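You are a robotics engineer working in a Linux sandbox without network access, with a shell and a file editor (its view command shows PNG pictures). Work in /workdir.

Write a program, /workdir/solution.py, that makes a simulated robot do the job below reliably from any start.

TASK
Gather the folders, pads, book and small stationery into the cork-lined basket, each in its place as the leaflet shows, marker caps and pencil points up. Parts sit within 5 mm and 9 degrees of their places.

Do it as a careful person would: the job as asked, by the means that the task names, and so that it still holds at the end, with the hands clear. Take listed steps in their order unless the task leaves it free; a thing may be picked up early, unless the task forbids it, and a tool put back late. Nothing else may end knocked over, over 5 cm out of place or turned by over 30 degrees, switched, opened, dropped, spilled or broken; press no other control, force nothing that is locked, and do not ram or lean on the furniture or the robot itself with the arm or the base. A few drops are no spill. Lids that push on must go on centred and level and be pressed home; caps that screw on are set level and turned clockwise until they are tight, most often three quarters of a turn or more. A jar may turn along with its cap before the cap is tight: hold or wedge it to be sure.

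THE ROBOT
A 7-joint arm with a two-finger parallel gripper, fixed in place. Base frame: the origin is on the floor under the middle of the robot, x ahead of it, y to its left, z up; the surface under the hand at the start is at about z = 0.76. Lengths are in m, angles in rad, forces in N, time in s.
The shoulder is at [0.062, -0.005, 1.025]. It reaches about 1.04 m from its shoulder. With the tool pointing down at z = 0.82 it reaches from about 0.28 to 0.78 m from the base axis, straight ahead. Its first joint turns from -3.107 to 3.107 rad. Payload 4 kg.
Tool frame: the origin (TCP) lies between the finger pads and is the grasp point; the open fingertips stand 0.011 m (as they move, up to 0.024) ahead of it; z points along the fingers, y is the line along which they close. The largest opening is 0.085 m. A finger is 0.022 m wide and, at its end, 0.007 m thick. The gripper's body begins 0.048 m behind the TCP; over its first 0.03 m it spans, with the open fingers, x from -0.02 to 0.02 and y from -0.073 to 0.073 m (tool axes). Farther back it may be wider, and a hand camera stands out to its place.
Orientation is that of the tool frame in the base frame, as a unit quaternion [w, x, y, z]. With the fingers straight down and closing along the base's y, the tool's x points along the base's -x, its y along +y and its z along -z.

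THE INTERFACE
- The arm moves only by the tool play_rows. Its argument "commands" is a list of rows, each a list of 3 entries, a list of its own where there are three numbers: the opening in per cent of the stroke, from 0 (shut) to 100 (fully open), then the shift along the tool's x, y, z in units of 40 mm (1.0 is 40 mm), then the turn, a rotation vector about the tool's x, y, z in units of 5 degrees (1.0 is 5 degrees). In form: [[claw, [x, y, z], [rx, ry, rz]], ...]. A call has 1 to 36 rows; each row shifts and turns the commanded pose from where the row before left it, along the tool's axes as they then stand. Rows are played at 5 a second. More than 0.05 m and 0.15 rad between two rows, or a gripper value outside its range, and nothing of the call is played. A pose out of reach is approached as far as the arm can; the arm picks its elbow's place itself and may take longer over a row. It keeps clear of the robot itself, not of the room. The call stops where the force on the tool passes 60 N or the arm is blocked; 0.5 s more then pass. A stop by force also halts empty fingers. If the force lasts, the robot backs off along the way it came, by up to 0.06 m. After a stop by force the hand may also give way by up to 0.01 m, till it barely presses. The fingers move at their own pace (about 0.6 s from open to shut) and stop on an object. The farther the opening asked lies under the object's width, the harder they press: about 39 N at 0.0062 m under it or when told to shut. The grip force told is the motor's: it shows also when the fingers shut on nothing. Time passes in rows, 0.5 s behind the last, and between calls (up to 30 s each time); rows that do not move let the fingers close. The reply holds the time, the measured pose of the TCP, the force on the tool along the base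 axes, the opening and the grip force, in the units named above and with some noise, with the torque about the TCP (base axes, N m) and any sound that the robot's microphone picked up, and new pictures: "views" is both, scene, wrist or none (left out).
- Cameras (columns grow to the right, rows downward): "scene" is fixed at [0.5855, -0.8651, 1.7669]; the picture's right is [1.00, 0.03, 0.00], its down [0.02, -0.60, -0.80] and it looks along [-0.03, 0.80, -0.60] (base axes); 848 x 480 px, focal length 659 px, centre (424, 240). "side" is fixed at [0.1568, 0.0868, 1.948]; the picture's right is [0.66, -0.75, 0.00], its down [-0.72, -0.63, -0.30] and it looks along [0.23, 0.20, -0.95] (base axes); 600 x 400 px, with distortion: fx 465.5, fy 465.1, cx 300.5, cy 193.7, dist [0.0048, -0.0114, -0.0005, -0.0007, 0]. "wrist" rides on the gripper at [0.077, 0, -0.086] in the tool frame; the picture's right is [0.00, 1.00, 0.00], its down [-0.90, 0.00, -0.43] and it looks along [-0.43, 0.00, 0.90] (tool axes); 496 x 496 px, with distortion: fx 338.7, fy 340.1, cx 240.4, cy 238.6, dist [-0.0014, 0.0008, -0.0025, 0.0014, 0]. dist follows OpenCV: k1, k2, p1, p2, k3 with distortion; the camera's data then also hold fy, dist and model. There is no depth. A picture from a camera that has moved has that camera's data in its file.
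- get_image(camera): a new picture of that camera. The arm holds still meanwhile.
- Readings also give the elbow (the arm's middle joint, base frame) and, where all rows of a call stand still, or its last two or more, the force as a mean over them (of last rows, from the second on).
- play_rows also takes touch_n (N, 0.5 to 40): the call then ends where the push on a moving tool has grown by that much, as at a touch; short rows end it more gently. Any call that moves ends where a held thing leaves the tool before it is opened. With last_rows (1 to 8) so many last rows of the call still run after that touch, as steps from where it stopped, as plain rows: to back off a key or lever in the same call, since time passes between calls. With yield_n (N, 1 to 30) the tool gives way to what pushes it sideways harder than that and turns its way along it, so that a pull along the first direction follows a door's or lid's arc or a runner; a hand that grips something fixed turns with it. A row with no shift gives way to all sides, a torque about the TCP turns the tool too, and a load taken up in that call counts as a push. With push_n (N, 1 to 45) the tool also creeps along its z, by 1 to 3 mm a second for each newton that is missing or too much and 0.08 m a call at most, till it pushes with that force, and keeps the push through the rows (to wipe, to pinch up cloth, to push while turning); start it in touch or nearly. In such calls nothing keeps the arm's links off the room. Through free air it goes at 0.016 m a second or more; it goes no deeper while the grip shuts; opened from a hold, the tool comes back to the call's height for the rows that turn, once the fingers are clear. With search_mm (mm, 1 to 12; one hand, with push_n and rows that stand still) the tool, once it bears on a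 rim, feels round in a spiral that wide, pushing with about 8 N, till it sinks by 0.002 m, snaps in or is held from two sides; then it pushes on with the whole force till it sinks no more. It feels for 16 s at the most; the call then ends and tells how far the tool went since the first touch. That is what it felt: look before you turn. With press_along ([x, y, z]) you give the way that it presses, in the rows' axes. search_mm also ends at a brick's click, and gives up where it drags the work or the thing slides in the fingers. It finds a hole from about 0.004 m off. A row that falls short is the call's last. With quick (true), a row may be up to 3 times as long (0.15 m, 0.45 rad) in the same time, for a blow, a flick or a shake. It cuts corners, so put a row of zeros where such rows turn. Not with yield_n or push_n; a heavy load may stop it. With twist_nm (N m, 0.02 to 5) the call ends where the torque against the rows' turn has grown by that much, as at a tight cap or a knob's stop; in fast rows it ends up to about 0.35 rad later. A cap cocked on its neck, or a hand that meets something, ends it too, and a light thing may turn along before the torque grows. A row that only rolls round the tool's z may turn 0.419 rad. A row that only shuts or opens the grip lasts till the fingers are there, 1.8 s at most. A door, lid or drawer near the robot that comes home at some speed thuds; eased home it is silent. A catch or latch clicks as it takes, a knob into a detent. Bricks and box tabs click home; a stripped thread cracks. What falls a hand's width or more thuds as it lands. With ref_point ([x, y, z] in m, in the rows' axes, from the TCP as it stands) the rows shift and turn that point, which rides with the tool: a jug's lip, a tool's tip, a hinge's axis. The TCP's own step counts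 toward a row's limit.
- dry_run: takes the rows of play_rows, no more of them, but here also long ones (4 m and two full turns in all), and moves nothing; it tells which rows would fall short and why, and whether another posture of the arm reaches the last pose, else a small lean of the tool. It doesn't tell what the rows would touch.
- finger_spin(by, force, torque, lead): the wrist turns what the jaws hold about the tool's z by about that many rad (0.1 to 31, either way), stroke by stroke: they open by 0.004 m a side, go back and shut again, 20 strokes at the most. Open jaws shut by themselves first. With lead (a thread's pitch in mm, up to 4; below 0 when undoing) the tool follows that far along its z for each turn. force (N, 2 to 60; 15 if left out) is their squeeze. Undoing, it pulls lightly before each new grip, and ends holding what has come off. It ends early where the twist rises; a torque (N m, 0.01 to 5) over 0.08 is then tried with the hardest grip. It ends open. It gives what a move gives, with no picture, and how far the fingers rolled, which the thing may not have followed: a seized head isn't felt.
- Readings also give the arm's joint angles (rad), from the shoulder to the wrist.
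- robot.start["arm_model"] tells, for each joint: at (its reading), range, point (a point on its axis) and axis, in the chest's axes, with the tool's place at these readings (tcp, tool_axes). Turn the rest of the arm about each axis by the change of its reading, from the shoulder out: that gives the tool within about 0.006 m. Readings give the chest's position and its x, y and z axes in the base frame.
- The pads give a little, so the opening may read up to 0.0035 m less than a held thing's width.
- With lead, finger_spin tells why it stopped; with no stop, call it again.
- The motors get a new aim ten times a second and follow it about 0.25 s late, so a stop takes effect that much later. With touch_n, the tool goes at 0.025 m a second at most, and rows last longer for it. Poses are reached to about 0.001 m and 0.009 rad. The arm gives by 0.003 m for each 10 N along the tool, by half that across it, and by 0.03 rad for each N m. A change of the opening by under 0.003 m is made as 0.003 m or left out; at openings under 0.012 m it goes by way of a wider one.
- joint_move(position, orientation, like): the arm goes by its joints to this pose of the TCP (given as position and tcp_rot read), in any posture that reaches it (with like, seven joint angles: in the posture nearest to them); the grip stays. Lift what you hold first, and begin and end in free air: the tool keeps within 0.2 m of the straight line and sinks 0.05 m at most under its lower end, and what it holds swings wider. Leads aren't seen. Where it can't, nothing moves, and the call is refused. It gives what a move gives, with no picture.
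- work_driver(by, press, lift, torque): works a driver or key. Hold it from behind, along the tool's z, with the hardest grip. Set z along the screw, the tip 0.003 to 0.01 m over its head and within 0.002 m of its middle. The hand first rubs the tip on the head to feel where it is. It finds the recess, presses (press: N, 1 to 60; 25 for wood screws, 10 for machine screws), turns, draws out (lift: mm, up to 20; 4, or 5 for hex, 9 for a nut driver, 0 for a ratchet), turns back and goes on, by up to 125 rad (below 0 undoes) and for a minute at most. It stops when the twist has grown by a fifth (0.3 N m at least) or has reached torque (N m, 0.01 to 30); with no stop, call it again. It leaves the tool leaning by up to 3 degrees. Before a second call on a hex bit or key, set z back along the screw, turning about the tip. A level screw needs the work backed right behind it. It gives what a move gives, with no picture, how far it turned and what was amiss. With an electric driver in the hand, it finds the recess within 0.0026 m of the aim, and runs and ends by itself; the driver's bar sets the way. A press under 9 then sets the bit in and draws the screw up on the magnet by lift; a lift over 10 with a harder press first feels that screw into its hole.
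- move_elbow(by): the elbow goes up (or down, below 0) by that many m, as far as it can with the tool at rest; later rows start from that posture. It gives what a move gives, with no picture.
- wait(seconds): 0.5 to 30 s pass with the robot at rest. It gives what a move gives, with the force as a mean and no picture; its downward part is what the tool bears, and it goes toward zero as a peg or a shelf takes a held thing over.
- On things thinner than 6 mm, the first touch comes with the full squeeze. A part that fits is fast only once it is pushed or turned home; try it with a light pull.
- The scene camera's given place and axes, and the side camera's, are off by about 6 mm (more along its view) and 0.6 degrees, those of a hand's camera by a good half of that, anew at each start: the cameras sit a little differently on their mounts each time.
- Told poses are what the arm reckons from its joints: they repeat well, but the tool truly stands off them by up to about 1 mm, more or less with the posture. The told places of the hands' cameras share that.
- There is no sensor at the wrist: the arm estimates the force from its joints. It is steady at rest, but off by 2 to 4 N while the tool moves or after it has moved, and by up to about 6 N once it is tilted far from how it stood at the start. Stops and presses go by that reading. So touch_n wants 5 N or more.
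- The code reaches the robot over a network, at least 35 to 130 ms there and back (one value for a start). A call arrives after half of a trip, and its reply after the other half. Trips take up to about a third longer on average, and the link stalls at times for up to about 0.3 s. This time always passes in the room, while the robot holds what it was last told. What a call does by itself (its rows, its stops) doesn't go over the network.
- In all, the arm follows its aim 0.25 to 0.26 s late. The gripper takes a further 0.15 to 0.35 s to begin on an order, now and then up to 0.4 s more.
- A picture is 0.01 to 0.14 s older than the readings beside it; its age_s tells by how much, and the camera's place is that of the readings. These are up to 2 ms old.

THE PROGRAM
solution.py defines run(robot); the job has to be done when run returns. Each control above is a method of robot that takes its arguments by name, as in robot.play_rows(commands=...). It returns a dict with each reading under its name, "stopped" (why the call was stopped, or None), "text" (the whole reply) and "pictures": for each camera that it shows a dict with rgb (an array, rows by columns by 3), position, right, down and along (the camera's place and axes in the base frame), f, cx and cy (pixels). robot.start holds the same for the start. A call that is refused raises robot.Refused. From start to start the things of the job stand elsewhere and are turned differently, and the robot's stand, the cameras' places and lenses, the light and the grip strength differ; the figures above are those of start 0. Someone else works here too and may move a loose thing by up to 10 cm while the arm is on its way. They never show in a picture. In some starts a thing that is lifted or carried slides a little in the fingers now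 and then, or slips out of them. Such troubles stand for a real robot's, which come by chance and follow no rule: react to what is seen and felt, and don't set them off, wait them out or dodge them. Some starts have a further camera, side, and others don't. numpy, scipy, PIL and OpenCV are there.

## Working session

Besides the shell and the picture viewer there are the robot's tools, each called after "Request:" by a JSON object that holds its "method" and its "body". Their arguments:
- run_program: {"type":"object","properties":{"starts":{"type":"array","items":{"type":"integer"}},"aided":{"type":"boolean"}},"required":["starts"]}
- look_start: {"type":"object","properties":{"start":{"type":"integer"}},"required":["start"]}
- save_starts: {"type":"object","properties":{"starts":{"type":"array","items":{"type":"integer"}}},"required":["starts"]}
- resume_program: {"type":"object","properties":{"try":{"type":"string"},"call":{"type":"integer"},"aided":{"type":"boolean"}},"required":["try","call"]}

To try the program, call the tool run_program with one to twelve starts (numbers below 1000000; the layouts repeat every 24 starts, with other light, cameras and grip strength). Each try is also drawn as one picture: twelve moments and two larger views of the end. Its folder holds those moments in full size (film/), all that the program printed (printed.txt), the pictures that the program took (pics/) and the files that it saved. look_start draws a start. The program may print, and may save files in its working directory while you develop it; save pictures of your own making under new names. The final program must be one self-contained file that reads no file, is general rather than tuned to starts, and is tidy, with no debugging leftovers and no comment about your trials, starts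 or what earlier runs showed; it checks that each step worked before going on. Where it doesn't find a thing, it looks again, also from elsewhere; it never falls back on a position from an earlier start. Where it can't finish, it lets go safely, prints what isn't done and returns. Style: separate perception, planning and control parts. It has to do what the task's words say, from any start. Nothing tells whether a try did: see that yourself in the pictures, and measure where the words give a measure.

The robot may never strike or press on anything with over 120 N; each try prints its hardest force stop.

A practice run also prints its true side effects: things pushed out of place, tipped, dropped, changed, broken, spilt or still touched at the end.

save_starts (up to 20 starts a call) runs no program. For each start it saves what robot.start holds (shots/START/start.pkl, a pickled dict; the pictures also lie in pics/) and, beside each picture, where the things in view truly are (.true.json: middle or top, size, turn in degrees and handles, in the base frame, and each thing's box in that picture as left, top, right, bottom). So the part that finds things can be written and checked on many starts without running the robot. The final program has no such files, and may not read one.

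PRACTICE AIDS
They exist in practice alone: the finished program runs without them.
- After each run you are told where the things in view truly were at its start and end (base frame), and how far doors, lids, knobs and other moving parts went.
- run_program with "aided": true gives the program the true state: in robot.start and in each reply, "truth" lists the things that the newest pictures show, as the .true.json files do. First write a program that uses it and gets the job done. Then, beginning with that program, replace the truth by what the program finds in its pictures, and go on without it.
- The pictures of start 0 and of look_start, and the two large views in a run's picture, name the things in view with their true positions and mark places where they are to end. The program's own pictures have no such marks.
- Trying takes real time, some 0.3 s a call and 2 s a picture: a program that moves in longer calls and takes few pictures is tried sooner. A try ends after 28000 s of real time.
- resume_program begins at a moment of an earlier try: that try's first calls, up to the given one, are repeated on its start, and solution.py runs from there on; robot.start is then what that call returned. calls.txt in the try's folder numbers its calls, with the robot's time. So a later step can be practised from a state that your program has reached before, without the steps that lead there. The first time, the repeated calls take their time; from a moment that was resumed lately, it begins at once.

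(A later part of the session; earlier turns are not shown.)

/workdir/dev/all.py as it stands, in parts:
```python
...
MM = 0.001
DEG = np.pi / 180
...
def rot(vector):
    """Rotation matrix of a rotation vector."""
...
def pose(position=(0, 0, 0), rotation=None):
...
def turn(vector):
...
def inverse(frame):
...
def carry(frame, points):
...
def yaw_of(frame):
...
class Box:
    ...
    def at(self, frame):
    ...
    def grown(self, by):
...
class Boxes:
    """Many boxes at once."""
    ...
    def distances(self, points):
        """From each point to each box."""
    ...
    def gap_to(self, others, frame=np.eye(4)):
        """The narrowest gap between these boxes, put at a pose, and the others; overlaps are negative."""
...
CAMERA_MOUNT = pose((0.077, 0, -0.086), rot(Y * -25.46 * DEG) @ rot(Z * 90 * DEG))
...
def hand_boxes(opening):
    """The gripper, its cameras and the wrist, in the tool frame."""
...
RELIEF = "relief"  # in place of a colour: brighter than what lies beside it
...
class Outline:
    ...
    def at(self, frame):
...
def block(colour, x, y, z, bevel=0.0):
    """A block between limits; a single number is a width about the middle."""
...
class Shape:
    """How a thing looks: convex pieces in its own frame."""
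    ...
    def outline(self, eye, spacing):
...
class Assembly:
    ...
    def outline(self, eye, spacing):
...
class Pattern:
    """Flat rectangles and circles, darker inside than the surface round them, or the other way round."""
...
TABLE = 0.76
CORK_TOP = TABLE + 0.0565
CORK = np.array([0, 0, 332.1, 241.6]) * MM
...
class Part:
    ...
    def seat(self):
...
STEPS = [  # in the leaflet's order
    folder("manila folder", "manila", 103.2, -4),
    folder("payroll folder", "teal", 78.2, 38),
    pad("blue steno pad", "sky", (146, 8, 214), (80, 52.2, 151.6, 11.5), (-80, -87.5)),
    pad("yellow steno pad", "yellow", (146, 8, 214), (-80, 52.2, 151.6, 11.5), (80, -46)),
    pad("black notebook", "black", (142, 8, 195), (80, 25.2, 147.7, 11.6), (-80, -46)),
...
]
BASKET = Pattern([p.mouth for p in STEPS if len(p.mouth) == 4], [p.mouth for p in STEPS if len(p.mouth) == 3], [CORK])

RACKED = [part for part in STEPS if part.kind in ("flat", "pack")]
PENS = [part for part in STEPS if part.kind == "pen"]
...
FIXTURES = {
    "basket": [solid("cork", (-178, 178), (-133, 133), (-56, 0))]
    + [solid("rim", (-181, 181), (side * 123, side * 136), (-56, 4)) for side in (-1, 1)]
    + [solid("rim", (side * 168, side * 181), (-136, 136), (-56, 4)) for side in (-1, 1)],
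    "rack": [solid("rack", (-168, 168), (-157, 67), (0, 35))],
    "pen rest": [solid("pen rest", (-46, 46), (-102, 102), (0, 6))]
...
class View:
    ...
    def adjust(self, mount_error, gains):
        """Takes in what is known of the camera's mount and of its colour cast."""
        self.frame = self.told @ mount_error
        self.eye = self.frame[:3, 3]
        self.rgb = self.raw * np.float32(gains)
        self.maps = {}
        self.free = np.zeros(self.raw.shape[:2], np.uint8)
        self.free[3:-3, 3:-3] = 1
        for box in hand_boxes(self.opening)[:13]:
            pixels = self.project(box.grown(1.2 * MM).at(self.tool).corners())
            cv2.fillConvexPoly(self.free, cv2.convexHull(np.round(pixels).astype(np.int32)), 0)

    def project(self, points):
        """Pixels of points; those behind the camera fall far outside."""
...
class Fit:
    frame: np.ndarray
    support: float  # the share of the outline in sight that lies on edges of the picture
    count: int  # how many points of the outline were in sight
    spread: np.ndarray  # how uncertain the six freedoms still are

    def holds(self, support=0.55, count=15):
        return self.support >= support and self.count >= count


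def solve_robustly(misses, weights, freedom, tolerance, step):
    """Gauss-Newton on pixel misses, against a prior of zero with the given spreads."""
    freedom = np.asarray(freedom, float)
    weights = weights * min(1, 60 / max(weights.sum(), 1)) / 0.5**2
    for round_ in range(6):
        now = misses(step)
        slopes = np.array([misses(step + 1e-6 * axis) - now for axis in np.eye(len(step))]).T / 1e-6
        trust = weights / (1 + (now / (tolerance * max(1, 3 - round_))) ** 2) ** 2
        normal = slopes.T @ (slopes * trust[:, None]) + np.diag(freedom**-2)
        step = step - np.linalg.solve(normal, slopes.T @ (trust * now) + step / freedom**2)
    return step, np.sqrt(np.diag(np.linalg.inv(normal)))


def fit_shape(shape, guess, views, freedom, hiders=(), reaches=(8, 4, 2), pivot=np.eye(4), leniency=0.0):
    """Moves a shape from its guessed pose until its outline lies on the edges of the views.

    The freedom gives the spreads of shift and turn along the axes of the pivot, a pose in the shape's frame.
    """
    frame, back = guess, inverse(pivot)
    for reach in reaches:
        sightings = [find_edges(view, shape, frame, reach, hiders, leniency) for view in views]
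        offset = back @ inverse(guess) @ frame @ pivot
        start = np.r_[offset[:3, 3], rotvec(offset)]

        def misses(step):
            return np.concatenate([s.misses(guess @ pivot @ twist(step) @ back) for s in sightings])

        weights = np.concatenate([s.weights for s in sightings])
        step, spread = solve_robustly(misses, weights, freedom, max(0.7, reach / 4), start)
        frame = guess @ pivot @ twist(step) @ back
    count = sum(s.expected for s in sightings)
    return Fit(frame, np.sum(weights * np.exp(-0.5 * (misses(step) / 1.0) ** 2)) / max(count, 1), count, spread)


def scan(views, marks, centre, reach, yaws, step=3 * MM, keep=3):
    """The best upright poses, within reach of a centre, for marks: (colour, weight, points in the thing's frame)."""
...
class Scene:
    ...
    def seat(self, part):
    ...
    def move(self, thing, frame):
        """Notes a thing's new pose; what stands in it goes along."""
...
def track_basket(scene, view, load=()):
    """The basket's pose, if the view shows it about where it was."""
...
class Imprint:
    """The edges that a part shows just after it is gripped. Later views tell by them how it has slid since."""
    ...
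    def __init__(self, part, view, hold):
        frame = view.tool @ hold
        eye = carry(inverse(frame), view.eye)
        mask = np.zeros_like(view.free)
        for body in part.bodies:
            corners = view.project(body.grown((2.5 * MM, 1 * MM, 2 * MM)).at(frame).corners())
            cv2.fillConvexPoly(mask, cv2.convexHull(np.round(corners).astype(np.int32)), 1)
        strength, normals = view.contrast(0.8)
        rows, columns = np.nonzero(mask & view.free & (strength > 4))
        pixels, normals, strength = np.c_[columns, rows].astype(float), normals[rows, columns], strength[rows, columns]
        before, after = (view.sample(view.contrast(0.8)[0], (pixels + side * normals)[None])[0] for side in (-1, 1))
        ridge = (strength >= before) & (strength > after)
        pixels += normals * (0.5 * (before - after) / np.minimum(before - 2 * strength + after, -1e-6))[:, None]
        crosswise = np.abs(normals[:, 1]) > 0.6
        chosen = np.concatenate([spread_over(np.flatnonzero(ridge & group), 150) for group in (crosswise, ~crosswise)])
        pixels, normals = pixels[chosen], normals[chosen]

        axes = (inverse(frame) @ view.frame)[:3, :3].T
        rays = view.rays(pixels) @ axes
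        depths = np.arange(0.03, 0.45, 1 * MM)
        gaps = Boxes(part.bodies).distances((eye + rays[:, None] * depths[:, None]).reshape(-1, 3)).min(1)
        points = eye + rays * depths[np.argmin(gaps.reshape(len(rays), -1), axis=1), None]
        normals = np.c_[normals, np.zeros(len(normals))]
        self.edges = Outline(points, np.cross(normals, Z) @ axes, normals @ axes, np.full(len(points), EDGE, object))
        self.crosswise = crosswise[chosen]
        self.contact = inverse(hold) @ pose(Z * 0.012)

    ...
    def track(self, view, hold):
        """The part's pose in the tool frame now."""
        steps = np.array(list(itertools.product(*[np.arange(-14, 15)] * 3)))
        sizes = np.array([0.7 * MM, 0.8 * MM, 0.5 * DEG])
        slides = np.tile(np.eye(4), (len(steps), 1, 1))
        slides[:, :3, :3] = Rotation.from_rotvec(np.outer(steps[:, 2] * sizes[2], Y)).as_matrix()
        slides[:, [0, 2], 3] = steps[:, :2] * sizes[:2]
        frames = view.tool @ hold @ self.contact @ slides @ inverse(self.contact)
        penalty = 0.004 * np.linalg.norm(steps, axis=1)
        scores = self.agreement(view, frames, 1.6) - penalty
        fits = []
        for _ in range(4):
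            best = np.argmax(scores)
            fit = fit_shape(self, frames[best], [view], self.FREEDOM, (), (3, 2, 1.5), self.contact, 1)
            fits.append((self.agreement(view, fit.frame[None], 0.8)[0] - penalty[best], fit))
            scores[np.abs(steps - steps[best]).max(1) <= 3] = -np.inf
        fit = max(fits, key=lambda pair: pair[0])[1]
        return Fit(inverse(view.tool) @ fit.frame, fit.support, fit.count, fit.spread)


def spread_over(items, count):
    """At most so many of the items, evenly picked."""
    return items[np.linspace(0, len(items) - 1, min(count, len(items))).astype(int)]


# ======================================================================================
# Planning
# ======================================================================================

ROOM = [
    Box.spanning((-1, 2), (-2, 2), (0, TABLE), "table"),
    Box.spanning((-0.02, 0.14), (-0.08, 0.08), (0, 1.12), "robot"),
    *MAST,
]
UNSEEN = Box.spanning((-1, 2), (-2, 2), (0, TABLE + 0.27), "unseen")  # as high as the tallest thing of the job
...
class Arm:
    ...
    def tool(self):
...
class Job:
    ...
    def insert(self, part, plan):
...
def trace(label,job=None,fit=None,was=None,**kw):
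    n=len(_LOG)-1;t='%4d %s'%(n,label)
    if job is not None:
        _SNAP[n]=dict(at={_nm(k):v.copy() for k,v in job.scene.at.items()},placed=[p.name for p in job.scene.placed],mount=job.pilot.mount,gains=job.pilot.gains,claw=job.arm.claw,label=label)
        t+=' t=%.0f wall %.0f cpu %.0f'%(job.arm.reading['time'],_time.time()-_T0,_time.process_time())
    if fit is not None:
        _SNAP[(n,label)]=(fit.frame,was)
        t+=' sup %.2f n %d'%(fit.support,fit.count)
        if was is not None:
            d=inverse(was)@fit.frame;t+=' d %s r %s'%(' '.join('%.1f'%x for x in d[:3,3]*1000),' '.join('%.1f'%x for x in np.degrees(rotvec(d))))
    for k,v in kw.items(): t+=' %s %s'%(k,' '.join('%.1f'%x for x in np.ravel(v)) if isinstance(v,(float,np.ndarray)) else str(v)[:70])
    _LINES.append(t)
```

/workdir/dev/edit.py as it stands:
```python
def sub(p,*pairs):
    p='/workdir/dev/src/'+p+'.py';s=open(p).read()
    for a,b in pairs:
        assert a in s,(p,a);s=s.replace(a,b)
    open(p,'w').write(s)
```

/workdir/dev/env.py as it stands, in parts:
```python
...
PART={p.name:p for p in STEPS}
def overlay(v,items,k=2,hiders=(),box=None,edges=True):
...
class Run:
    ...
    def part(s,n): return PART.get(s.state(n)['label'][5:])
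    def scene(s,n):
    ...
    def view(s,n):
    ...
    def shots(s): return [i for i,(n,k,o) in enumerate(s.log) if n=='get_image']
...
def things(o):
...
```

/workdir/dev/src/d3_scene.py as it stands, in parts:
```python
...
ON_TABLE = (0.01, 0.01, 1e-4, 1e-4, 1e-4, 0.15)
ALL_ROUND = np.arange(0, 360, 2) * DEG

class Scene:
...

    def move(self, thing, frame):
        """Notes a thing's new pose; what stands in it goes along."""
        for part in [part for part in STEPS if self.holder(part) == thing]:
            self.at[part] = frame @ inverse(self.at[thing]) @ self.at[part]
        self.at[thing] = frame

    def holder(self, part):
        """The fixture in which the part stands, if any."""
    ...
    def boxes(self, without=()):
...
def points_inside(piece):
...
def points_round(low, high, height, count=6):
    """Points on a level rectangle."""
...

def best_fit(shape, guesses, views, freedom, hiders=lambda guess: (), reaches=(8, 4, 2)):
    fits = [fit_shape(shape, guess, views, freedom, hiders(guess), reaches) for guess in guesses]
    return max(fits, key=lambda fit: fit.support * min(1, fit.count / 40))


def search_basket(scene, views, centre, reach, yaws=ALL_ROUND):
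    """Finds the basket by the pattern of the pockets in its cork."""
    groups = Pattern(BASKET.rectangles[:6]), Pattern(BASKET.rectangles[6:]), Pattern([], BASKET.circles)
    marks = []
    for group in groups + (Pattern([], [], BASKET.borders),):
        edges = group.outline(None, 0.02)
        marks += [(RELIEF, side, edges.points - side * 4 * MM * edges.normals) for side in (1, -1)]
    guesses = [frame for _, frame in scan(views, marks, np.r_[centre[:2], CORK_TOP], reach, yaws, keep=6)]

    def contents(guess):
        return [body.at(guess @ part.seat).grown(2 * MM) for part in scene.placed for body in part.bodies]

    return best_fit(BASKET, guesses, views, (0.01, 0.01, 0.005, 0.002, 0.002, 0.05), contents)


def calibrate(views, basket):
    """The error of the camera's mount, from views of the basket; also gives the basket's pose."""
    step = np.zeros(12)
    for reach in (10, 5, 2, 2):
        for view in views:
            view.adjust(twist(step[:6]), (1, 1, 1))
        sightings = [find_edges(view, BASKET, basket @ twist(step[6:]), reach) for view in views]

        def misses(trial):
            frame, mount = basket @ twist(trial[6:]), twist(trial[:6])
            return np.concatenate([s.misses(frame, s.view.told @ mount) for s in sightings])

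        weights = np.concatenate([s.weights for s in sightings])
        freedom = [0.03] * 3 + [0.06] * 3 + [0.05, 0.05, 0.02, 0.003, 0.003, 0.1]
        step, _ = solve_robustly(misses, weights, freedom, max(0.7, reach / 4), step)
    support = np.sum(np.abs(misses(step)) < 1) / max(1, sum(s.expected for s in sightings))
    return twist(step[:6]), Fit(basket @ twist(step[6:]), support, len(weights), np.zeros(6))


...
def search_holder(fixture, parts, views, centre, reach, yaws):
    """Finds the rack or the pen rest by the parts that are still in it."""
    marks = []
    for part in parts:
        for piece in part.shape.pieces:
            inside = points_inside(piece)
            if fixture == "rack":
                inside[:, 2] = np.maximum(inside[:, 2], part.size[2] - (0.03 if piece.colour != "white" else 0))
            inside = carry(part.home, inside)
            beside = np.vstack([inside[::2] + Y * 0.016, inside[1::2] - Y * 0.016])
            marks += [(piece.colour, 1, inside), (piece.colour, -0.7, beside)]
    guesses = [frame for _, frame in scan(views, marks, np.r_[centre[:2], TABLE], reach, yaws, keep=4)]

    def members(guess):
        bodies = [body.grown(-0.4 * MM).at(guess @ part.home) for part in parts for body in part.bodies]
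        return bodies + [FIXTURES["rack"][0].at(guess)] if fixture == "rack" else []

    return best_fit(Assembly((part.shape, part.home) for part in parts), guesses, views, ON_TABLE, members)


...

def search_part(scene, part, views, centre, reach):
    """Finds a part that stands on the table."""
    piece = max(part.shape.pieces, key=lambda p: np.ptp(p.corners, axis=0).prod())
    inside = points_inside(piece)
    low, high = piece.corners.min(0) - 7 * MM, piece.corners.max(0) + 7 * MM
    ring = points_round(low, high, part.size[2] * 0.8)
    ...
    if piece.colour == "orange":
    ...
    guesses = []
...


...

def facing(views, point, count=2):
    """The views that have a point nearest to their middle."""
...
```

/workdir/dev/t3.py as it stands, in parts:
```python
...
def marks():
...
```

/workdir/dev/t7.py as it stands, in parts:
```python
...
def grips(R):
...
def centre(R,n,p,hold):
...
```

```bash
cd /workdir && cat > dev/final.py <<'E'
from env import *
# final.py runs: end truth against the seats (basket pose from the program's last estimate), from rec (aided)
for d in sorted(sum([glob.glob(f'/workdir/runs/{a}*') for a in sys.argv[1:]],[]),key=lambda d:int(d.split('start')[1])):
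    R=Run(d.split('/')[-1]);n=len(R.log)-1;sc=R.scene(n+1);B=sc.at['basket'];out=[];seen={}
    for c,k,o in R.log[::-1]:
        for p in sc.placed:
            if p in seen: continue
            g=carry(B@p.seat,Z*p.size[2]/2);ts=[t for t in things(o) if np.linalg.norm(np.array(t['centre'])-g)<.018 and abs(t['size'][0]-p.size[0])<.004 or abs(max(t['size'])-p.size[2])<.003 and p.kind=='pen' and np.linalg.norm(np.array(t['centre'])-g)<.018]
            if ts: seen[p]=(B[:3,:3].T@(ts[0]['centre']-g)*1000,ts[0].get('tilt'))
    for p in STEPS:
        if p in seen:
            e,t=seen[p]
            if p.name=='grey charger': e[2]-=9.5
            if np.linalg.norm(e)>3.2 or t>1: out.append('%s (%.0f %.0f %.0f) t%d'%(p.name,*e,t))
        elif p in sc.placed and p.name not in('teal charger','glue stick','pink cube','staple box'): out.append(p.name+' ???')
    print(d.split('/')[-1],len(sc.placed),'; '.join(out))
E
python3 dev/final.py 009_start0 010_start
```

```text
009_start0 16 blue steno pad (-4 1 2) t0; left pencil (-2 7 1) t5; blue marker (-2 2 2) t0
010_start1 13 payroll folder (-1 3 2) t1; left pencil (4 -0 2) t3
010_start2 20 manila folder (2 1 -3) t0; payroll folder (2 7 -3) t4; red notebook (2 2 -2) t0; left pencil (2 -5 -2) t6; right pencil (1 -4 -2) t4; red stapler (-2 -1 -2) t0; grey charger (-1 2 -4) t0
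010_start3 1 manila folder ???
010_start4 20 payroll folder (-1 -2 -1) t2; yellow steno pad (-1 7 -1) t4; left pencil (-3 5 -0) t3; right pencil (-2 2 -1) t0; grey charger (-1 1 -3) t0
010_start5 3 
010_start6 1 
010_start7 6 
010_start8 3 
010_start9 20 red notebook (3 2 -1) t0; left pencil (-1 -2 -0) t2; grey charger (1 2 -3) t0
010_start10 15 manila folder (-4 1 5) t0; payroll folder (-5 2 5) t0; blue steno pad (-4 1 6) t0; yellow steno pad (-5 -0 5) t0; black notebook (-6 0 6) t0; red notebook (-1 2 4) t0; battery pack (-4 1 6) t0; book (-1 -1 4) t0; left pencil (-4 1 6) t0; right pencil (-4 2 6) t0; red marker (-5 1 6) t0; green marker (-5 1 7) t0; blue marker (-5 2 7) t0; yellow stapler (-3 -0 5) t0; red stapler (-1 -2 4) t0
```

```bash
cd /workdir && cat > dev/when.py <<'E'
from env import *
# when.py run part: changes of the truth of a seated part
R=Run(sys.argv[1]);p=PART[sys.argv[2]];B=R.snap[R.marks[0]]['at']['basket'];last=None
for n,(c,k,o) in enumerate(R.log):
    g=carry(B@p.seat,Z*p.size[2]/2);ts=[t for t in things(o) if np.linalg.norm(np.array(t['centre'])-g)<.022 and abs(max(t['size'])-max(p.size))<.004]
    if ts and 'position' in o:
        e=B[:3,:3].T@(ts[0]['centre']-g)*1000
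        if last is None or np.linalg.norm(e-last)>1.9:
            last=e;print(' ',n,c[0],R.part(n).name if R.part(n) else '','w%.0f'%(o['grip_width']*1000),e.round(0),'t',ts[0]['tilt'],end=' |')
print()
E
for a in "010_start2:payroll folder" "010_start4:yellow steno pad" "010_start4:payroll folder" "010_start2:left pencil" "010_start2:right pencil" "010_start4:left pencil" "009_start0:left pencil" "010_start1:left pencil"; do echo -n "$a"; python3 dev/when.py "${a%%:*}" "${a##*:}"; done
```

```text
010_start2:payroll folder  75 p payroll folder w6 [ 1. -1.  4.] t 1 |  76 p payroll folder w13 [ 2. -1. -1.] t 0 |  114 p yellow steno pad w14 [ 2.  6. -2.] t 4 |
010_start4:yellow steno pad  108 p yellow steno pad w8 [-2.  0. 16.] t 0 |  109 p yellow steno pad w14 [-1.  6. -1.] t 4 |
010_start4:payroll folder  71 p payroll folder w6 [-0.  0. -0.] t 0 |  73 p payroll folder w13 [-1. -4. -1.] t 3 |  91 p blue steno pad w14 [-1. -2. -0.] t 2 |  92 p blue steno pad w14 [-1. -5. -1.] t 3 |  109 p yellow steno pad w14 [-1. -3. -0.] t 2 |
010_start2:left pencil  211 p left pencil w7 [ 0.  0. -0.] t 0 |  212 p left pencil w13 [ 1. -6. -1.] t 5 |
010_start2:right pencil  237 p right pencil w7 [ 1. -1.  3.] t 1 |  238 p right pencil w13 [ 1. -3. -0.] t 2 |  239 p right pencil w13 [ 1. -6. -1.] t 4 |
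010_start4:left pencil  203 p left pencil w7 [-0. -1. -0.] t 0 |  204 p left pencil w13 [-3.  4. -0.] t 3 |
009_start0:left pencil  223 p left pencil w7 [ 1. -2.  0.] t 0 |  224 p left pencil w13 [-2.  6.  0.] t 5 |
010_start1:left pencil  217 p left pencil w7 [-1. -0.  0.] t 0 |  218 p left pencil w13 [ 3. -0.  0.] t 3 |
```

```bash
cd /workdir && cat > dev/t10.py <<'E'
from t7 import *
for r in sys.argv[1:]:
    R=Run('010_start'+r if r.isdigit() else r);B=R.snap[R.marks[0]]['at']['basket'];out=[]
    for p,n,v,h,later in grips(R):
        if not later: continue
        j=later[0];w=R.view(j);sc=R.scene(j);sc.move('basket',B)
        f=track_basket(sc,w,[b.at(w.tool@h).grown(MM) for b in p.bodies]);d=inverse(B@p.seat@pose(Z*p.depth))@f.frame@p.seat@pose(Z*p.depth)
        out.append('%s %.2f/%d (%.1f %.1f %.1f)'%(''.join(x[:3] for x in p.name.split()),f.support,f.count,*(d[:3,3]*1000)))
    print(r,'; '.join(out))
E
cd dev; python3 t10.py 10 2 9
```

```text
10 manfol 0.93/815 (0.3 -0.3 -0.3); payfol 0.96/630 (0.6 -0.4 0.4); blustepad 0.94/437 (-1.0 0.2 -0.2); yelstepad 0.95/552 (0.6 -0.6 0.0); blanot 0.94/343 (-1.0 0.4 -0.4); rednot 0.97/450 (0.6 -0.5 0.0); batpac 0.93/200 (1.2 0.6 0.6); boo 0.96/317 (0.2 -0.5 -0.6); lefpen 0.90/206 (-3.0 1.9 0.4); rigpen 0.94/110 (-0.7 2.2 2.1); redmar 0.86/229 (-1.2 1.6 0.9); gremar 0.86/256 (-1.4 1.7 0.9); blumar 0.85/262 (-1.7 1.9 0.4); yelsta 0.88/284 (0.9 0.2 -0.7); redsta 0.51/157 (1.5 0.5 -0.7); teacha 0.78/135 (-1.7 1.0 -0.6)
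2 manfol 0.95/594 (-0.1 -0.5 -0.3); payfol 0.96/485 (-0.4 -0.3 -0.2); blustepad 0.93/494 (-0.2 -0.5 -0.5); yelstepad 0.97/579 (-0.2 -0.2 0.2); blanot 0.95/388 (-0.8 -0.3 -0.5); rednot 0.97/482 (-0.1 -0.1 -0.2); batpac 0.85/441 (-0.1 -1.1 0.8); boo 0.96/332 (-0.1 -0.4 -0.6); lefpen 0.92/70 (0.9 -1.4 -1.0); rigpen 0.98/23 (1.5 -0.1 -0.7); redmar 0.99/16 (-1.4 -1.0 -0.4); gremar 0.91/123 (0.6 -1.1 -1.2); blumar 0.82/255 (0.7 -0.3 -0.9); yelsta 0.78/345 (-0.4 -0.8 -0.1); redsta 0.78/280 (-0.4 -0.3 -0.7); teacha 0.71/188 (-0.9 -0.1 -2.6); grecha 0.81/115 (-0.4 0.5 -0.2); glusti 0.72/136 (-0.1 1.6 -0.4); pincub 0.94/162 (0.3 -0.9 0.4); stabox 0.91/100 (0.9 0.6 1.5)
9 manfol 0.97/212 (-0.2 -0.4 -0.3); payfol 0.98/166 (-0.1 -0.6 -0.4); blustepad 0.93/474 (-0.6 -0.6 -0.7); yelstepad 0.95/576 (0.0 -0.1 -0.3); blanot 0.94/365 (-0.6 -0.4 -0.8); rednot 0.95/471 (-0.2 -0.1 -0.3); batpac 0.89/348 (-0.7 -0.0 0.4); boo 0.95/334 (-0.4 -0.0 -0.4); lefpen 0.00/0 (-0.0 0.0 0.0); rigpen 0.87/187 (-2.0 -1.1 -1.2); redmar 0.92/4 (-0.4 -1.2 -0.0); gremar 0.90/138 (-1.9 0.4 -0.6); blumar 0.85/219 (-1.6 -0.4 -1.5); yelsta 0.88/280 (-0.8 -0.2 -0.5); redsta 0.77/233 (-1.0 0.1 -0.6); teacha 0.77/203 (-0.8 -0.2 -0.5); grecha 0.83/116 (0.1 0.2 -2.9); glusti 0.76/148 (-0.6 1.4 -1.0); pincub 0.92/142 (-0.3 -0.6 0.6); stabox 0.86/84 (-0.5 0.1 -1.1)
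```

```bash
cd /workdir && grep -A22 "==== left pencil" runs/010_start10/trace.txt | grep -E "basket|insert|track" | cut -c1-100 | head -8; python3 dev/follow.py 010_start10 220 234 | cut -d'|' -f1,3,4 | cut -c1-90; python3 - <<'E'
import sys; sys.path.insert(0,'dev')
from t7 import *
ims=[]
for r in ('010_start10','010_start2','010_start9'):
    R=Run(r);B=R.snap[R.marks[0]]['at']['basket']
    for p,n,v,h,later in grips(R):
        if p.kind!='pen' or p.name[:4] in('gree','blue'): continue
        w=R.view(later[0]);k=4;im=overlay(w,[(Pattern([],[p.mouth]),B),(p.shape,w.tool@h)],k);x,y=w.project(carry(B,np.r_[p.mouth[:2],0])).astype(int)
        ims.append(cv2.copyMakeBorder(im,0,200,0,0,0)[(y-45)*k:(y+25)*k,(x-24)*k:(x+24)*k])
cv2.imwrite('dev/a.png',np.hstack(ims))
E
```

```text
 212 track sup 0.81 n 130 d 0.0 0.1 -0.7 r -0.0 -0.0 -0.0
 222 basket sup 0.90 n 206 d -3.5 2.6 1.0 r 0.0 0.2 -0.0
 224 basket sup 0.92 n 204 d 0.4 0.1 0.2 r 0.0 0.1 -0.1
 226 insert offset 0.0 0.0 sunk -3.1 force -0.8 0.0 2.9 stopped True
 228 insert offset 0.0 1.3 sunk -3.1 force 1.6 -0.4 3.4 stopped True
 230 insert offset 0.0 -1.3 sunk 41.9 force 1.4 -1.0 6.9 stopped False
 239 track sup 0.76 n 128 d 0.0 0.2 -0.5 r -0.0 -0.0 -0.0
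 249 basket sup 0.93 n 114 d 2.0 0.2 1.1 r 0.0 0.0 0.1
220 j t536.0 w8.0 g20 z1.116 | seat 257.3 -11.7 -78.1 | tilt 90 F -0.1 1.0 2.3 M -0.70 0.1
221 p t544.0 w8.0 g20 z0.936 | seat 257.3 -11.7 -78.1 | tilt 90 F -0.3 0.9 2.2 M -0.73 0.2
223 p t545.7 w8.0 g20 z0.936 | seat 257.3 -11.7 -78.1 | tilt 90 F 0.2 0.4 1.9 M -0.62 0.13
225 p t547.4 w8.0 g20 z0.936 | seat 257.3 -11.7 -78.1 | tilt 90 F 0.2 0.4 1.9 M -0.62 0.13
226 p t549.6 w8.0 g20 z0.928 | seat 257.3 -11.7 -78.1 | tilt 90 F -0.8 0.0 2.9 M -0.69 0.0
227 p t551.0 w8.0 g20 z0.934 | seat 257.3 -11.7 -78.1 | tilt 90 F 0.4 0.3 1.7 M -0.65 0.04
228 p t553.1 w8.0 g20 z0.928 | seat 257.3 -11.7 -78.1 | tilt 90 F 1.6 -0.4 3.4 M -0.59 0.2
229 p t554.5 w8.0 g20 z0.934 | seat 257.3 -11.7 -78.1 | tilt 90 F 1.2 1.0 1.7 M -0.54 0.13
230 p t561.4 w7.1 g20 z0.883 | seat 257.3 -11.7 -78.1 | tilt 90 F 1.4 -1.0 6.9 M -0.70 0.0
231 p t563.2 w13.2 g0 z0.883 | seat 257.3 -11.7 -78.1 | tilt 90 F 0.3 0.7 2.4 M -0.67 0.14
232 p t565.9 w13.2 g0 z0.891 | seat 257.3 -11.7 -78.1 | tilt 90 F 0.5 2.4 2.3 M -0.60 0.20
234 p t572.3 w13.2 g0 z1.104 | seat 257.3 -11.7 -78.1 | tilt 90 F -0.1 0.1 0.9 M -0.48 0.0
```

View /workdir/dev/a.png

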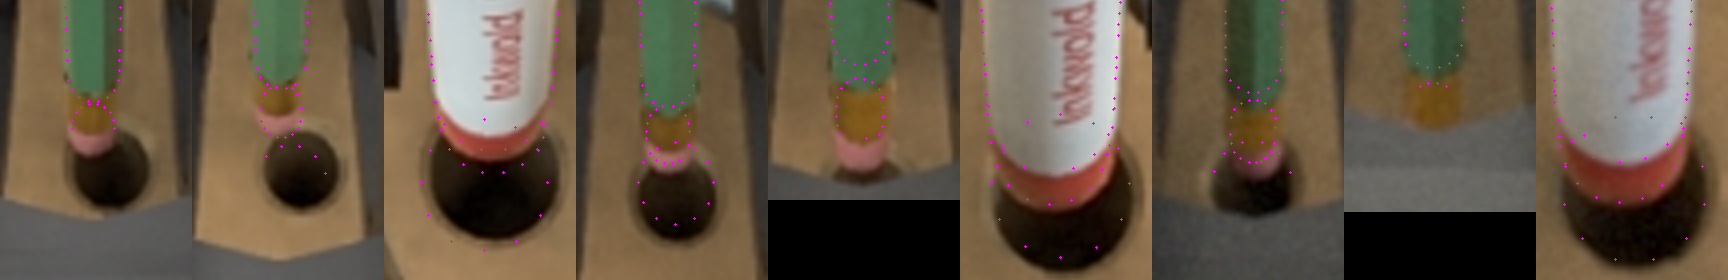

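```bash
cd /workdir/dev && cat > t11.py <<'E'
from t7 import *
def shape(p):
    w,t,h=p.size*1000
    return p.shape if 'folder' in p.name else Shape(block('paper',w,t-.3,(0,h)))
def slid(p,v,h,hid):
    sh=shape(p);fs=[fit_shape(sh,v.tool@h@pose(X*x),[v],(.002,.0005,.0005,.003,.002,.003),hid,(5,2.5,1.5),pose(Z*p.size[2]),.3) for x in np.arange(-24,25,2)*MM+.0007]
    xs=np.array([(inverse(v.tool@h)@f.frame@pose(Z*p.size[2]))[0,3]*1000 for f in fs]);sc=np.array([f.support for f in fs]);b=np.argmax(sc)
    return xs[b],sc[b],sc[np.abs(xs-xs[b])>3].max(),fs[b].count
for r in sys.argv[1:]:
    R=Run('010_start'+r if r.isdigit() else r);out=[]
    for p,n,v,h,later in grips(R):
        if p.kind!='flat' or not later: continue
        o=(carry(inverse(h),CAMERA_MOUNT[:3,3])[0]*np.sign(h[0,0])-p.size[0]/2)*1000
        out.append('%s o%.0f x%.1f %.2f/%.2f'%(p.name[:3],o,*slid(p,v,h,[FIXTURES['rack'][0].at(R.scene(n).at['rack'])])[:3]))
    print(r,'; '.join(out))
E
python3 t11.py 1 2 3 4 5 6 7 8 9 10
```

```text
1 man o25 x-0.5 0.84/0.66; pay o38 x0.1 0.65/0.56; blu o12 x-2.0 0.83/0.74; yel o11 x-0.7 0.74/0.71; bla o11 x-2.7 0.92/0.75; red o11 x0.2 0.83/0.77; boo o22 x0.4 0.74/0.60
2 man o-6 x-0.0 0.95/0.88; pay o-5 x0.7 0.75/0.75; blu o11 x-1.9 0.84/0.78; yel o-7 x-0.5 0.88/0.84; bla o11 x-4.2 0.93/0.77; red o-8 x-0.3 0.97/0.88; boo o22 x-0.9 0.69/0.49
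3 man o56 x0.2 0.90/0.68
4 man o-4 x0.9 0.75/0.74; pay o10 x2.3 0.60/0.54; blu o10 x-1.6 0.74/0.74; yel o11 x-2.6 0.71/0.59; bla o11 x-4.3 0.76/0.64; red o11 x-3.8 0.76/0.68; boo o22 x-1.2 0.66/0.39
5 man o-5 x1.4 0.80/0.73; pay o-6 x0.7 0.57/0.53; blu o11 x-1.5 0.80/0.73; yel o12 x-15.2 0.67/0.49
6 man o37 x2.1 0.80/0.67; pay o11 x2.1 0.70/0.67
7 man o24 x0.2 0.95/0.85; pay o36 x-0.2 0.71/0.60; blu o11 x-0.1 0.85/0.82; yel o-7 x0.1 0.88/0.85; bla o11 x-2.9 0.90/0.81; red o11 x-2.3 0.83/0.76
8 man o-62 x-3.3 0.78/0.78; pay o36 x1.1 0.56/0.54; blu o11 x8.7 0.73/0.72; bla o11 x-14.6 0.86/0.76
9 man o-63 x-10.7 0.73/0.71; pay o-69 x-10.6 0.50/0.47; blu o11 x-3.1 0.81/0.79; yel o-6 x-0.2 0.71/0.68; bla o11 x-1.1 0.86/0.75; red o-7 x-0.1 0.92/0.90; boo o23 x-0.8 0.64/0.40
10 man o25 x-0.2 0.92/0.74; pay o37 x-0.5 0.63/0.57; blu o12 x-4.2 0.75/0.74; yel o-27 x0.2 0.64/0.63; bla o10 x-4.9 0.85/0.74; red o-8 x0.2 0.99/0.88; boo o21 x1.3 0.73/0.58
```

```bash
cd /workdir && cp -r dev/src dev/src_v1
python3 - <<'E'
import sys,re; sys.path.insert(0,'/workdir/dev')
from edit import sub
sub('d1_views',('''        for box in hand_boxes(self.opening)[:13]:
            pixels = self.project(box.grown(1.2 * MM).at(self.tool).corners())
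            cv2.fillConvexPoly(self.free, cv2.convexHull(np.round(pixels).astype(np.int32)), 0)
''','''        self.leave_out(hand_boxes(self.opening)[:13])

    def leave_out(self, boxes):
        """Disregards what lies behind boxes that are given in the tool frame."""
        self.free[self.covered([box.grown(1.2 * MM).at(self.tool) for box in boxes])] = 0

    def covered(self, boxes):
        """Which pixels the boxes cover."""
        mask = np.zeros_like(self.free)
        for box in boxes:
            cv2.fillConvexPoly(mask, cv2.convexHull(np.round(self.project(box.corners())).astype(np.int32)), 1)
        return mask > 0
'''))
sub('d4_grip',('''        mask = np.zeros_like(view.free)
        for body in part.bodies:
            corners = view.project(body.grown((2.5 * MM, 1 * MM, 2 * MM)).at(frame).corners())
            cv2.fillConvexPoly(mask, cv2.convexHull(np.round(corners).astype(np.int32)), 1)
''','''        mask = view.covered([body.grown(1.5 * MM).at(frame) for body in part.bodies])
'''),('''def spread_over(items, count):
    """At most so many of the items, evenly picked."""
    return items[np.linspace(0, len(items) - 1, min(count, len(items))).astype(int)]
''','''def spread_over(items, count):
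    """At most so many of the items, evenly picked."""
    return items[np.linspace(0, len(items) - 1, min(count, len(items))).astype(int)]


def track_along(part, view, frame):
    """The pose of a gripped folder or pad that stands square, but anywhere along its width."""
    width, thickness, height = part.size / MM
    shape = part.shape if len(part.shape.pieces) == 1 else Shape(block("paper", width, thickness - 0.3, (0, height)))
    freedom, top = (0.002, 0.0005, 0.0005, 0.003, 0.002, 0.003), pose(Z * part.size[2])
    fits = [fit_shape(shape, frame @ pose(X * shift), [view], freedom, (), (5, 2.5, 1.5), top, 0.3)
            for shift in np.arange(-20, 21, 2) * MM]
    return max(fits, key=lambda fit: fit.support)
'''))
s=open('/workdir/dev/src/d3_scene.py').read()
a=s.index('def best_fit(');b=s.index('def calibrate(')
s=s[:a]+'''def colour_marks(part, frame):
    """Marks for a part's colours, and against the same colours before and behind it."""
    marks = []
    for piece in part.shape.pieces:
        inside = points_inside(piece)
        if part in RACKED:  # only their tops can be seen
            inside[:, 2] = np.maximum(inside[:, 2], part.size[2] - (0.03 if piece.colour != "white" else 0))
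        inside = carry(frame, inside)
        beside = np.vstack([inside[::2] + Y * 0.016, inside[1::2] - Y * 0.016])
        marks += [(piece.colour, 1, inside), (piece.colour, -0.7, beside)]
    return marks


def best_of(fits):
    return max(fits, key=lambda fit: fit.support * min(1, fit.count / 40), default=Fit(np.eye(4), 0, 0))


def best_fit(shape, guesses, views, freedom, hiders=lambda guess: (), reaches=(8, 4, 2), **options):
    return best_of(fit_shape(shape, guess, views, freedom, hiders(guess), reaches, **options) for guess in guesses)


def search_basket(scene, views, centre, reach, yaws=ALL_ROUND):
    """Finds the basket by the pattern of the pockets in its cork, and by what stands in it."""
    patterns = [Pattern([], [], BASKET.borders)]
    for kinds in (("flat",), ("pack", "small"), ("pen",)):
        empty = [part for part in STEPS if part.kind in kinds and part not in scene.placed]
        patterns += [pockets(empty)] if empty else []
    marks = []
    for pattern in patterns:
        edges = pattern.outline(None, 0.02)
        marks += [(RELIEF, side, edges.points - side * 4 * MM * edges.normals) for side in (1, -1)]
    for part in scene.placed:
        marks += [(colour, weight / 4, points) for colour, weight, points in colour_marks(part, part.seat)]
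    guesses = [frame for _, frame in scan(views, marks, np.r_[centre[:2], CORK_TOP], reach, yaws, keep=6)]

    def contents(guess):
        return [body.at(guess @ part.seat).grown(2 * MM) for part in scene.placed for body in part.bodies]

    return best_fit(BASKET, guesses, views, (0.01, 0.01, 0.0005 if scene.placed else 0.005, 0.002, 0.002, 0.05), contents)


'''+s[b:]
a=s.index('    marks = []\n    for part in parts:');b=s.index('    guesses = [frame for _, frame in scan(views, marks, np.r_[centre[:2], TABLE], reach, yaws, keep=4)]')
s=s[:a]+'    marks = [mark for part in parts for mark in colour_marks(part, part.home)]\n'+s[b:]
a=s.index('def search_part(');b=s.index('def facing(')
s=s[:a]+'''def search_part(scene, part, views, centre, reach, rest=np.eye(4), level=TABLE):
    """Finds a part that rests in the given way on a level surface."""
    piece = max(part.shape.pieces, key=lambda p: np.ptp(p.corners, axis=0).prod())
    corners = carry(rest, piece.corners)
    low, high, top = corners.min(0) - 7 * MM, corners.max(0) + 7 * MM, corners[:, 2].max()
    marks = [(p.colour, 1, carry(rest, points_inside(p))) for p in (part.shape.pieces if part.kind == "pen" else [piece])]
    marks.append((piece.colour, -1, points_round(low, high, top * 0.8)))
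    if piece.colour == "orange":  # much like the table, but brighter
        lid, ring = points_round(low / 4, high / 4, top, 3), points_round(low, high, top)
        marks += [(key, sign, points) for key in ("bright orange", RELIEF) for sign, points in ((1, lid), (-1, ring))]
    if rest[2, 2] < 0.9:
        yaws = np.arange(0, 360, 4) * DEG
    else:
        yaws = np.arange(0, 360 / max(part.turns, 2), 10) * DEG if part.turns else [0.0]
    others, bodies = Boxes(scene.boxes(without=[part, "pen rest"])), Boxes(part.bodies)
    places = [frame @ rest for _, frame in scan(views, marks, np.r_[centre[:2], level], reach, yaws, keep=8)]
    guesses = [frame for frame in places if bodies.gap_to(others, frame) > -4 * MM][:4]
    if part.turns == 1 and rest[2, 2] > 0.9:
        guesses += [frame @ turn(Z * np.pi) for frame in guesses]
    freedom = ASKEW if part.kind == "pen" else ON_TABLE
    return best_fit(part.shape, guesses, views, freedom, lambda guess: scene.hiders([part]), pivot=inverse(rest))


def search_dropped(scene, part, views, centre):
    """Finds a part that may have been moved or may have fallen, standing or lying."""
    middle, lying = pose(-Z * part.size[2] / 2), pose(Z * part.size[1] / 2)
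    rests = [] if part.kind == "pen" else [np.eye(4)]
    rests += [lying @ turn(X * side * np.pi / 2) @ middle for side in ((1, -1) if part.turns == 1 else (1,))]
    levels = [TABLE]
    for fixture, level in (("basket", CORK_TOP), ("pen rest", TABLE + 0.018), ("rack", TABLE + 0.035)):
        if fixture in scene.at and Boxes(FIXTURES[fixture]).distances(carry(inverse(scene.at[fixture]), [centre])).min() < 0.06:
            levels.append(level)
    fits = [search_part(scene, part, views, centre, 0.2, rest, level) for rest in rests for level in levels]
    return best_of(fits)


def track_basket(scene, views):
    """The basket's pose, if the views show it about where it was."""
    hiders = [box.grown(1.5 * MM) for box in scene.hiders(without=["basket"])]
    return fit_shape(BASKET, scene.at["basket"], views, (0.003, 0.003, 0.0005, 0.001, 0.001, 0.01), hiders, (6, 3, 2))


def track_part(scene, part, views):
    """A part's pose, if the views show it about where it was; a stapler may turn out to point the other way."""
    frame, guesses, pivot = scene.at[part], [scene.at[part]], np.eye(4)
    if scene.holder(part) == "rack":
        freedom = (0.001, 0.005, 0.0003, 2 * DEG, 1e-4, 0.1)
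    elif frame[2, 2] < 0.9:
        freedom, pivot = ON_TABLE, pose(Z * part.size[2] / 2, frame[:3, :3].T)
    else:
        freedom = (0.005, 0.005, 0.0003, 1e-4, 1e-4, 0.1 if part.turns else 1e-4)
        guesses += [frame @ turn(Z * np.pi)] if part.kind == "small" and part.turns == 1 else []
    return best_fit(part.shape, guesses, views, freedom, lambda guess: scene.hiders([part]), (14, 7, 3, 2),
                    pivot=pivot, leniency=0.3)


def track_seated(scene, part, views):
    """The pose of a part in its pocket, where a slender one may lean."""
    pivot, leans = pose(Z * part.depth / 2), [0 * Z]
    freedom = (0.0015, 0.0015, 0.0005, 0.01, 0.01, 0.03 if part.turns else 1e-4)
    if part.kind == "flat":
        leans += [X * lean * DEG for lean in (-4, -2, 2, 4)]
        freedom = (0.0015, 0.0007, 0.0003, 0.03, 0.002, 0.01)
    elif part.kind == "pen":
        leans += [rot(Z * heading * DEG) @ X * 4 * DEG for heading in range(0, 360, 45)]
        freedom = (0.001, 0.001, 0.0003, 0.03, 0.03, 1e-4)
    guesses = [scene.seat(part) @ pivot @ turn(lean) @ inverse(pivot) for lean in leans]
    return best_fit(part.shape, guesses, views, freedom, lambda guess: scene.hiders([part]), (10, 5, 2),
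                    pivot=pivot, leniency=0.3)


'''+s[b:]
s=s.replace('''ALL_ROUND =''','''ASKEW = (0.01, 0.01, 0.003, 0.05, 0.05, 0.15)
ALL_ROUND =''').replace('len(weights), np.zeros(6))','len(weights))')
s=s.replace('''    def move(self, thing, frame):''','''    def offset(self, part):
        """How far a part's middle is from where it belongs."""
        middle = Z * part.size[2] / 2
        return np.linalg.norm(carry(self.at[part], middle) - carry(self.seat(part), middle))

    def move(self, thing, frame):''')
open('/workdir/dev/src/d3_scene.py','w').write(s)
sub('d2_fits',('''    spread: np.ndarray  # how uncertain the six freedoms still are
''',''),('return step, np.sqrt(np.diag(np.linalg.inv(normal)))','return step'),('step, spread = solve','step = solve'),('count, spread)','count)'))
sub('d3_scene',('step, _ = solve','step = solve'))
sub('d4_grip',('fit.count, fit.spread)','fit.count)'))
sub('c2_things',('''BASKET = Pattern([p.mouth for p in STEPS if len(p.mouth) == 4], [p.mouth for p in STEPS if len(p.mouth) == 3], [CORK])

''','''

def pockets(parts, borders=()):
    return Pattern(*([part.mouth for part in parts if len(part.mouth) == n] for n in (4, 3)), borders)


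BASKET = pockets(STEPS, [CORK])
'''))
E
cat > dev/t12.py <<'E'
from t7 import *
R=Run('010_start10');B=R.snap[R.marks[0]]['at']['basket'];sc=R.scene(380);sc.move('basket',B)
h=[g for g in grips(R)][-1];vs=[]
for n in(382,385,388):
    v=R.view(n);v.leave_out([b.at(h[3]) for b in h[0].bodies]);vs.append(v)
    f=search_basket(sc,vs,B[:3,3]+[.04,.05,0],.15,yaw_of(B)+np.arange(-50,51,2)*DEG);print('%.2f'%f.support,f.count,((inverse(B)@f.frame)[:3,3]*1000).round(1))
for s in(2,4,9):
    R=Run(f'010_start{s}');B=R.snap[R.marks[0]]['at']['basket'];n=R.shots()[-1];sc=R.scene(n+2);sc.move('basket',B);v=R.view(n)
    for p in STEPS: sc.at[p]=sc.seat(p)
    f=search_basket(sc,[v],B[:3,3]+[.04,.05,0],.15,yaw_of(B)+np.arange(-50,51,2)*DEG);print(s,'%.2f'%f.support,f.count,((inverse(B)@f.frame)[:3,3]*1000).round(1));out=[]
    for p in STEPS:
        f=track_seated(sc,p,[v]);c=B[:3,:3].T@(carry(f.frame,Z*p.size[2]/2)-carry(sc.seat(p),Z*p.size[2]/2))*1000
        out.append('%s %.2f/%d (%.0f %.0f)'%(p.name[:3],f.support,f.count,*c[:2]))
    print('  end:','; '.join(out));out=[]
    for k in R.snap:
        if isinstance(k,tuple) and k[1]=='seated':
            p=R.part(k[0]);sc=R.scene(k[0]);sc.move('basket',B);f=track_seated(sc,p,[R.view(k[0])]);c=B[:3,:3].T@(carry(f.frame,Z*p.size[2]/2)-carry(sc.seat(p),Z*p.size[2]/2))*1000
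            out.append('%s %.2f/%d (%.0f %.0f)'%(p.name[:3],f.support,f.count,*c[:2]))
    print('  now:','; '.join(out))
E
cd dev && python3 t12.py
```

```text
0.90 107 [0.  0.5 1.1]
0.90 210 [0.1 0.8 1.2]
0.89 280 [0.3 0.5 1.2]
2 0.95 57 [ 0.1  0.2 -1. ]
  end: man 0.75/72 (-2 -1); pay 0.89/88 (2 6); blu 0.80/95 (-2 -0); yel 0.83/95 (0 -0); bla 0.73/90 (-0 -0); red 0.78/89 (1 0); bat 0.53/21 (0 1); boo 0.79/65 (1 0); lef 0.34/36 (1 -6); rig 0.43/37 (-1 -0); red 0.84/19 (0 -1); gre 0.69/27 (0 0); blu 0.72/30 (0 -0); yel 0.81/18 (-1 -0); red 0.94/13 (-2 -2); tea 0.00/0 (0 0); gre 0.00/0 (0 0); glu 0.86/17 (-1 1); pin 0.86/7 (-1 -1); sta 0.95/18 (1 -1)
  now: man 0.89/81 (4 0); pay 0.62/79 (1 -0); blu 0.65/100 (-0 0); yel 0.79/93 (-1 -0); bla 0.63/98 (2 -0); red 0.70/93 (0 0); bat 0.88/97 (-0 -1); boo 0.60/92 (-1 0); lef 0.81/97 (3 -8); rig 0.82/99 (2 -7); red 0.82/79 (-2 -3); gre 0.88/80 (2 -3); blu 0.92/81 (3 -2); yel 0.82/40 (-6 -0); red 0.92/59 (-2 -3); tea 0.86/52 (-0 -0); gre 0.88/47 (-1 0); glu 0.91/34 (-1 2); pin 0.92/63 (-0 -1); sta 0.98/69 (0 -1)
4 0.82 149 [-0.1  1.2 -0.3]
  end: man 0.80/73 (0 -0); pay 0.72/77 (1 -2); blu 0.72/95 (2 -1); yel 0.71/102 (0 6); bla 0.74/88 (-1 -0); red 0.75/89 (1 0); bat 0.61/21 (-0 2); boo 0.79/65 (1 -0); lef 0.27/35 (-2 2); rig 0.40/37 (-1 -4); red 0.82/13 (-1 0); gre 0.62/26 (-1 -0); blu 0.68/31 (-1 -0); yel 0.97/18 (-1 0); red 0.98/13 (2 2); tea 0.00/0 (0 0); gre 0.93/4 (1 -0); glu 0.75/17 (-1 1); pin 0.77/4 (1 -1); sta 0.94/18 (1 -0)
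  now: man 0.71/77 (4 0); pay 0.68/60 (0 -5); blu 0.70/95 (4 -1); yel 0.75/85 (-1 7); bla 0.60/100 (-0 -0); red 0.76/100 (-1 0); bat 0.83/96 (-1 -0); boo 0.63/92 (-0 -1); lef 0.57/96 (0 2); rig 0.56/98 (1 -0); red 0.83/78 (1 -0); gre 0.93/80 (0 -1); blu 0.86/78 (1 -1); yel 0.92/39 (-1 -0); red 0.75/53 (2 2); tea 0.88/54 (2 -1); gre 0.88/52 (0 0); glu 0.87/33 (-2 1); pin 0.88/62 (1 0); sta 0.97/69 (1 -1)
9 0.91 48 [ 0.6  0.5 -0.1]
  end: man 0.80/73 (1 -0); pay 0.77/80 (-1 0); blu 0.74/98 (-1 1); yel 0.80/96 (1 0); bla 0.78/90 (-2 -0); red 0.74/90 (3 1); bat 0.56/21 (0 1); boo 0.77/65 (1 -1); lef 0.33/35 (-1 -3); rig 0.38/37 (-2 -4); red 0.85/7 (-0 -0); gre 0.63/27 (-1 -1); blu 0.82/30 (-1 1); yel 0.86/18 (-2 0); red 0.77/14 (-2 -0); tea 0.00/0 (0 0); gre 0.82/3 (0 -0); glu 0.76/10 (-1 1); pin 0.00/0 (0 0); sta 0.95/18 (0 -0)
  now: man 0.77/65 (1 0); pay 0.59/65 (-1 0); blu 0.73/102 (-1 1); yel 0.75/93 (-0 0); bla 0.67/98 (1 0); red 0.75/96 (2 1); bat 0.74/95 (-1 -1); boo 0.65/94 (1 -0); lef 0.68/98 (-1 -3); rig 0.74/101 (2 -3); red 0.88/79 (-1 -1); gre 0.72/85 (1 -2); blu 0.79/86 (-0 -1); yel 0.84/39 (-6 -0); red 0.75/58 (-0 -3); tea 0.82/46 (1 -0); gre 0.86/52 (1 1); glu 0.94/33 (-1 1); pin 0.91/63 (-1 -0); sta 0.95/69 (-1 -0)
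```

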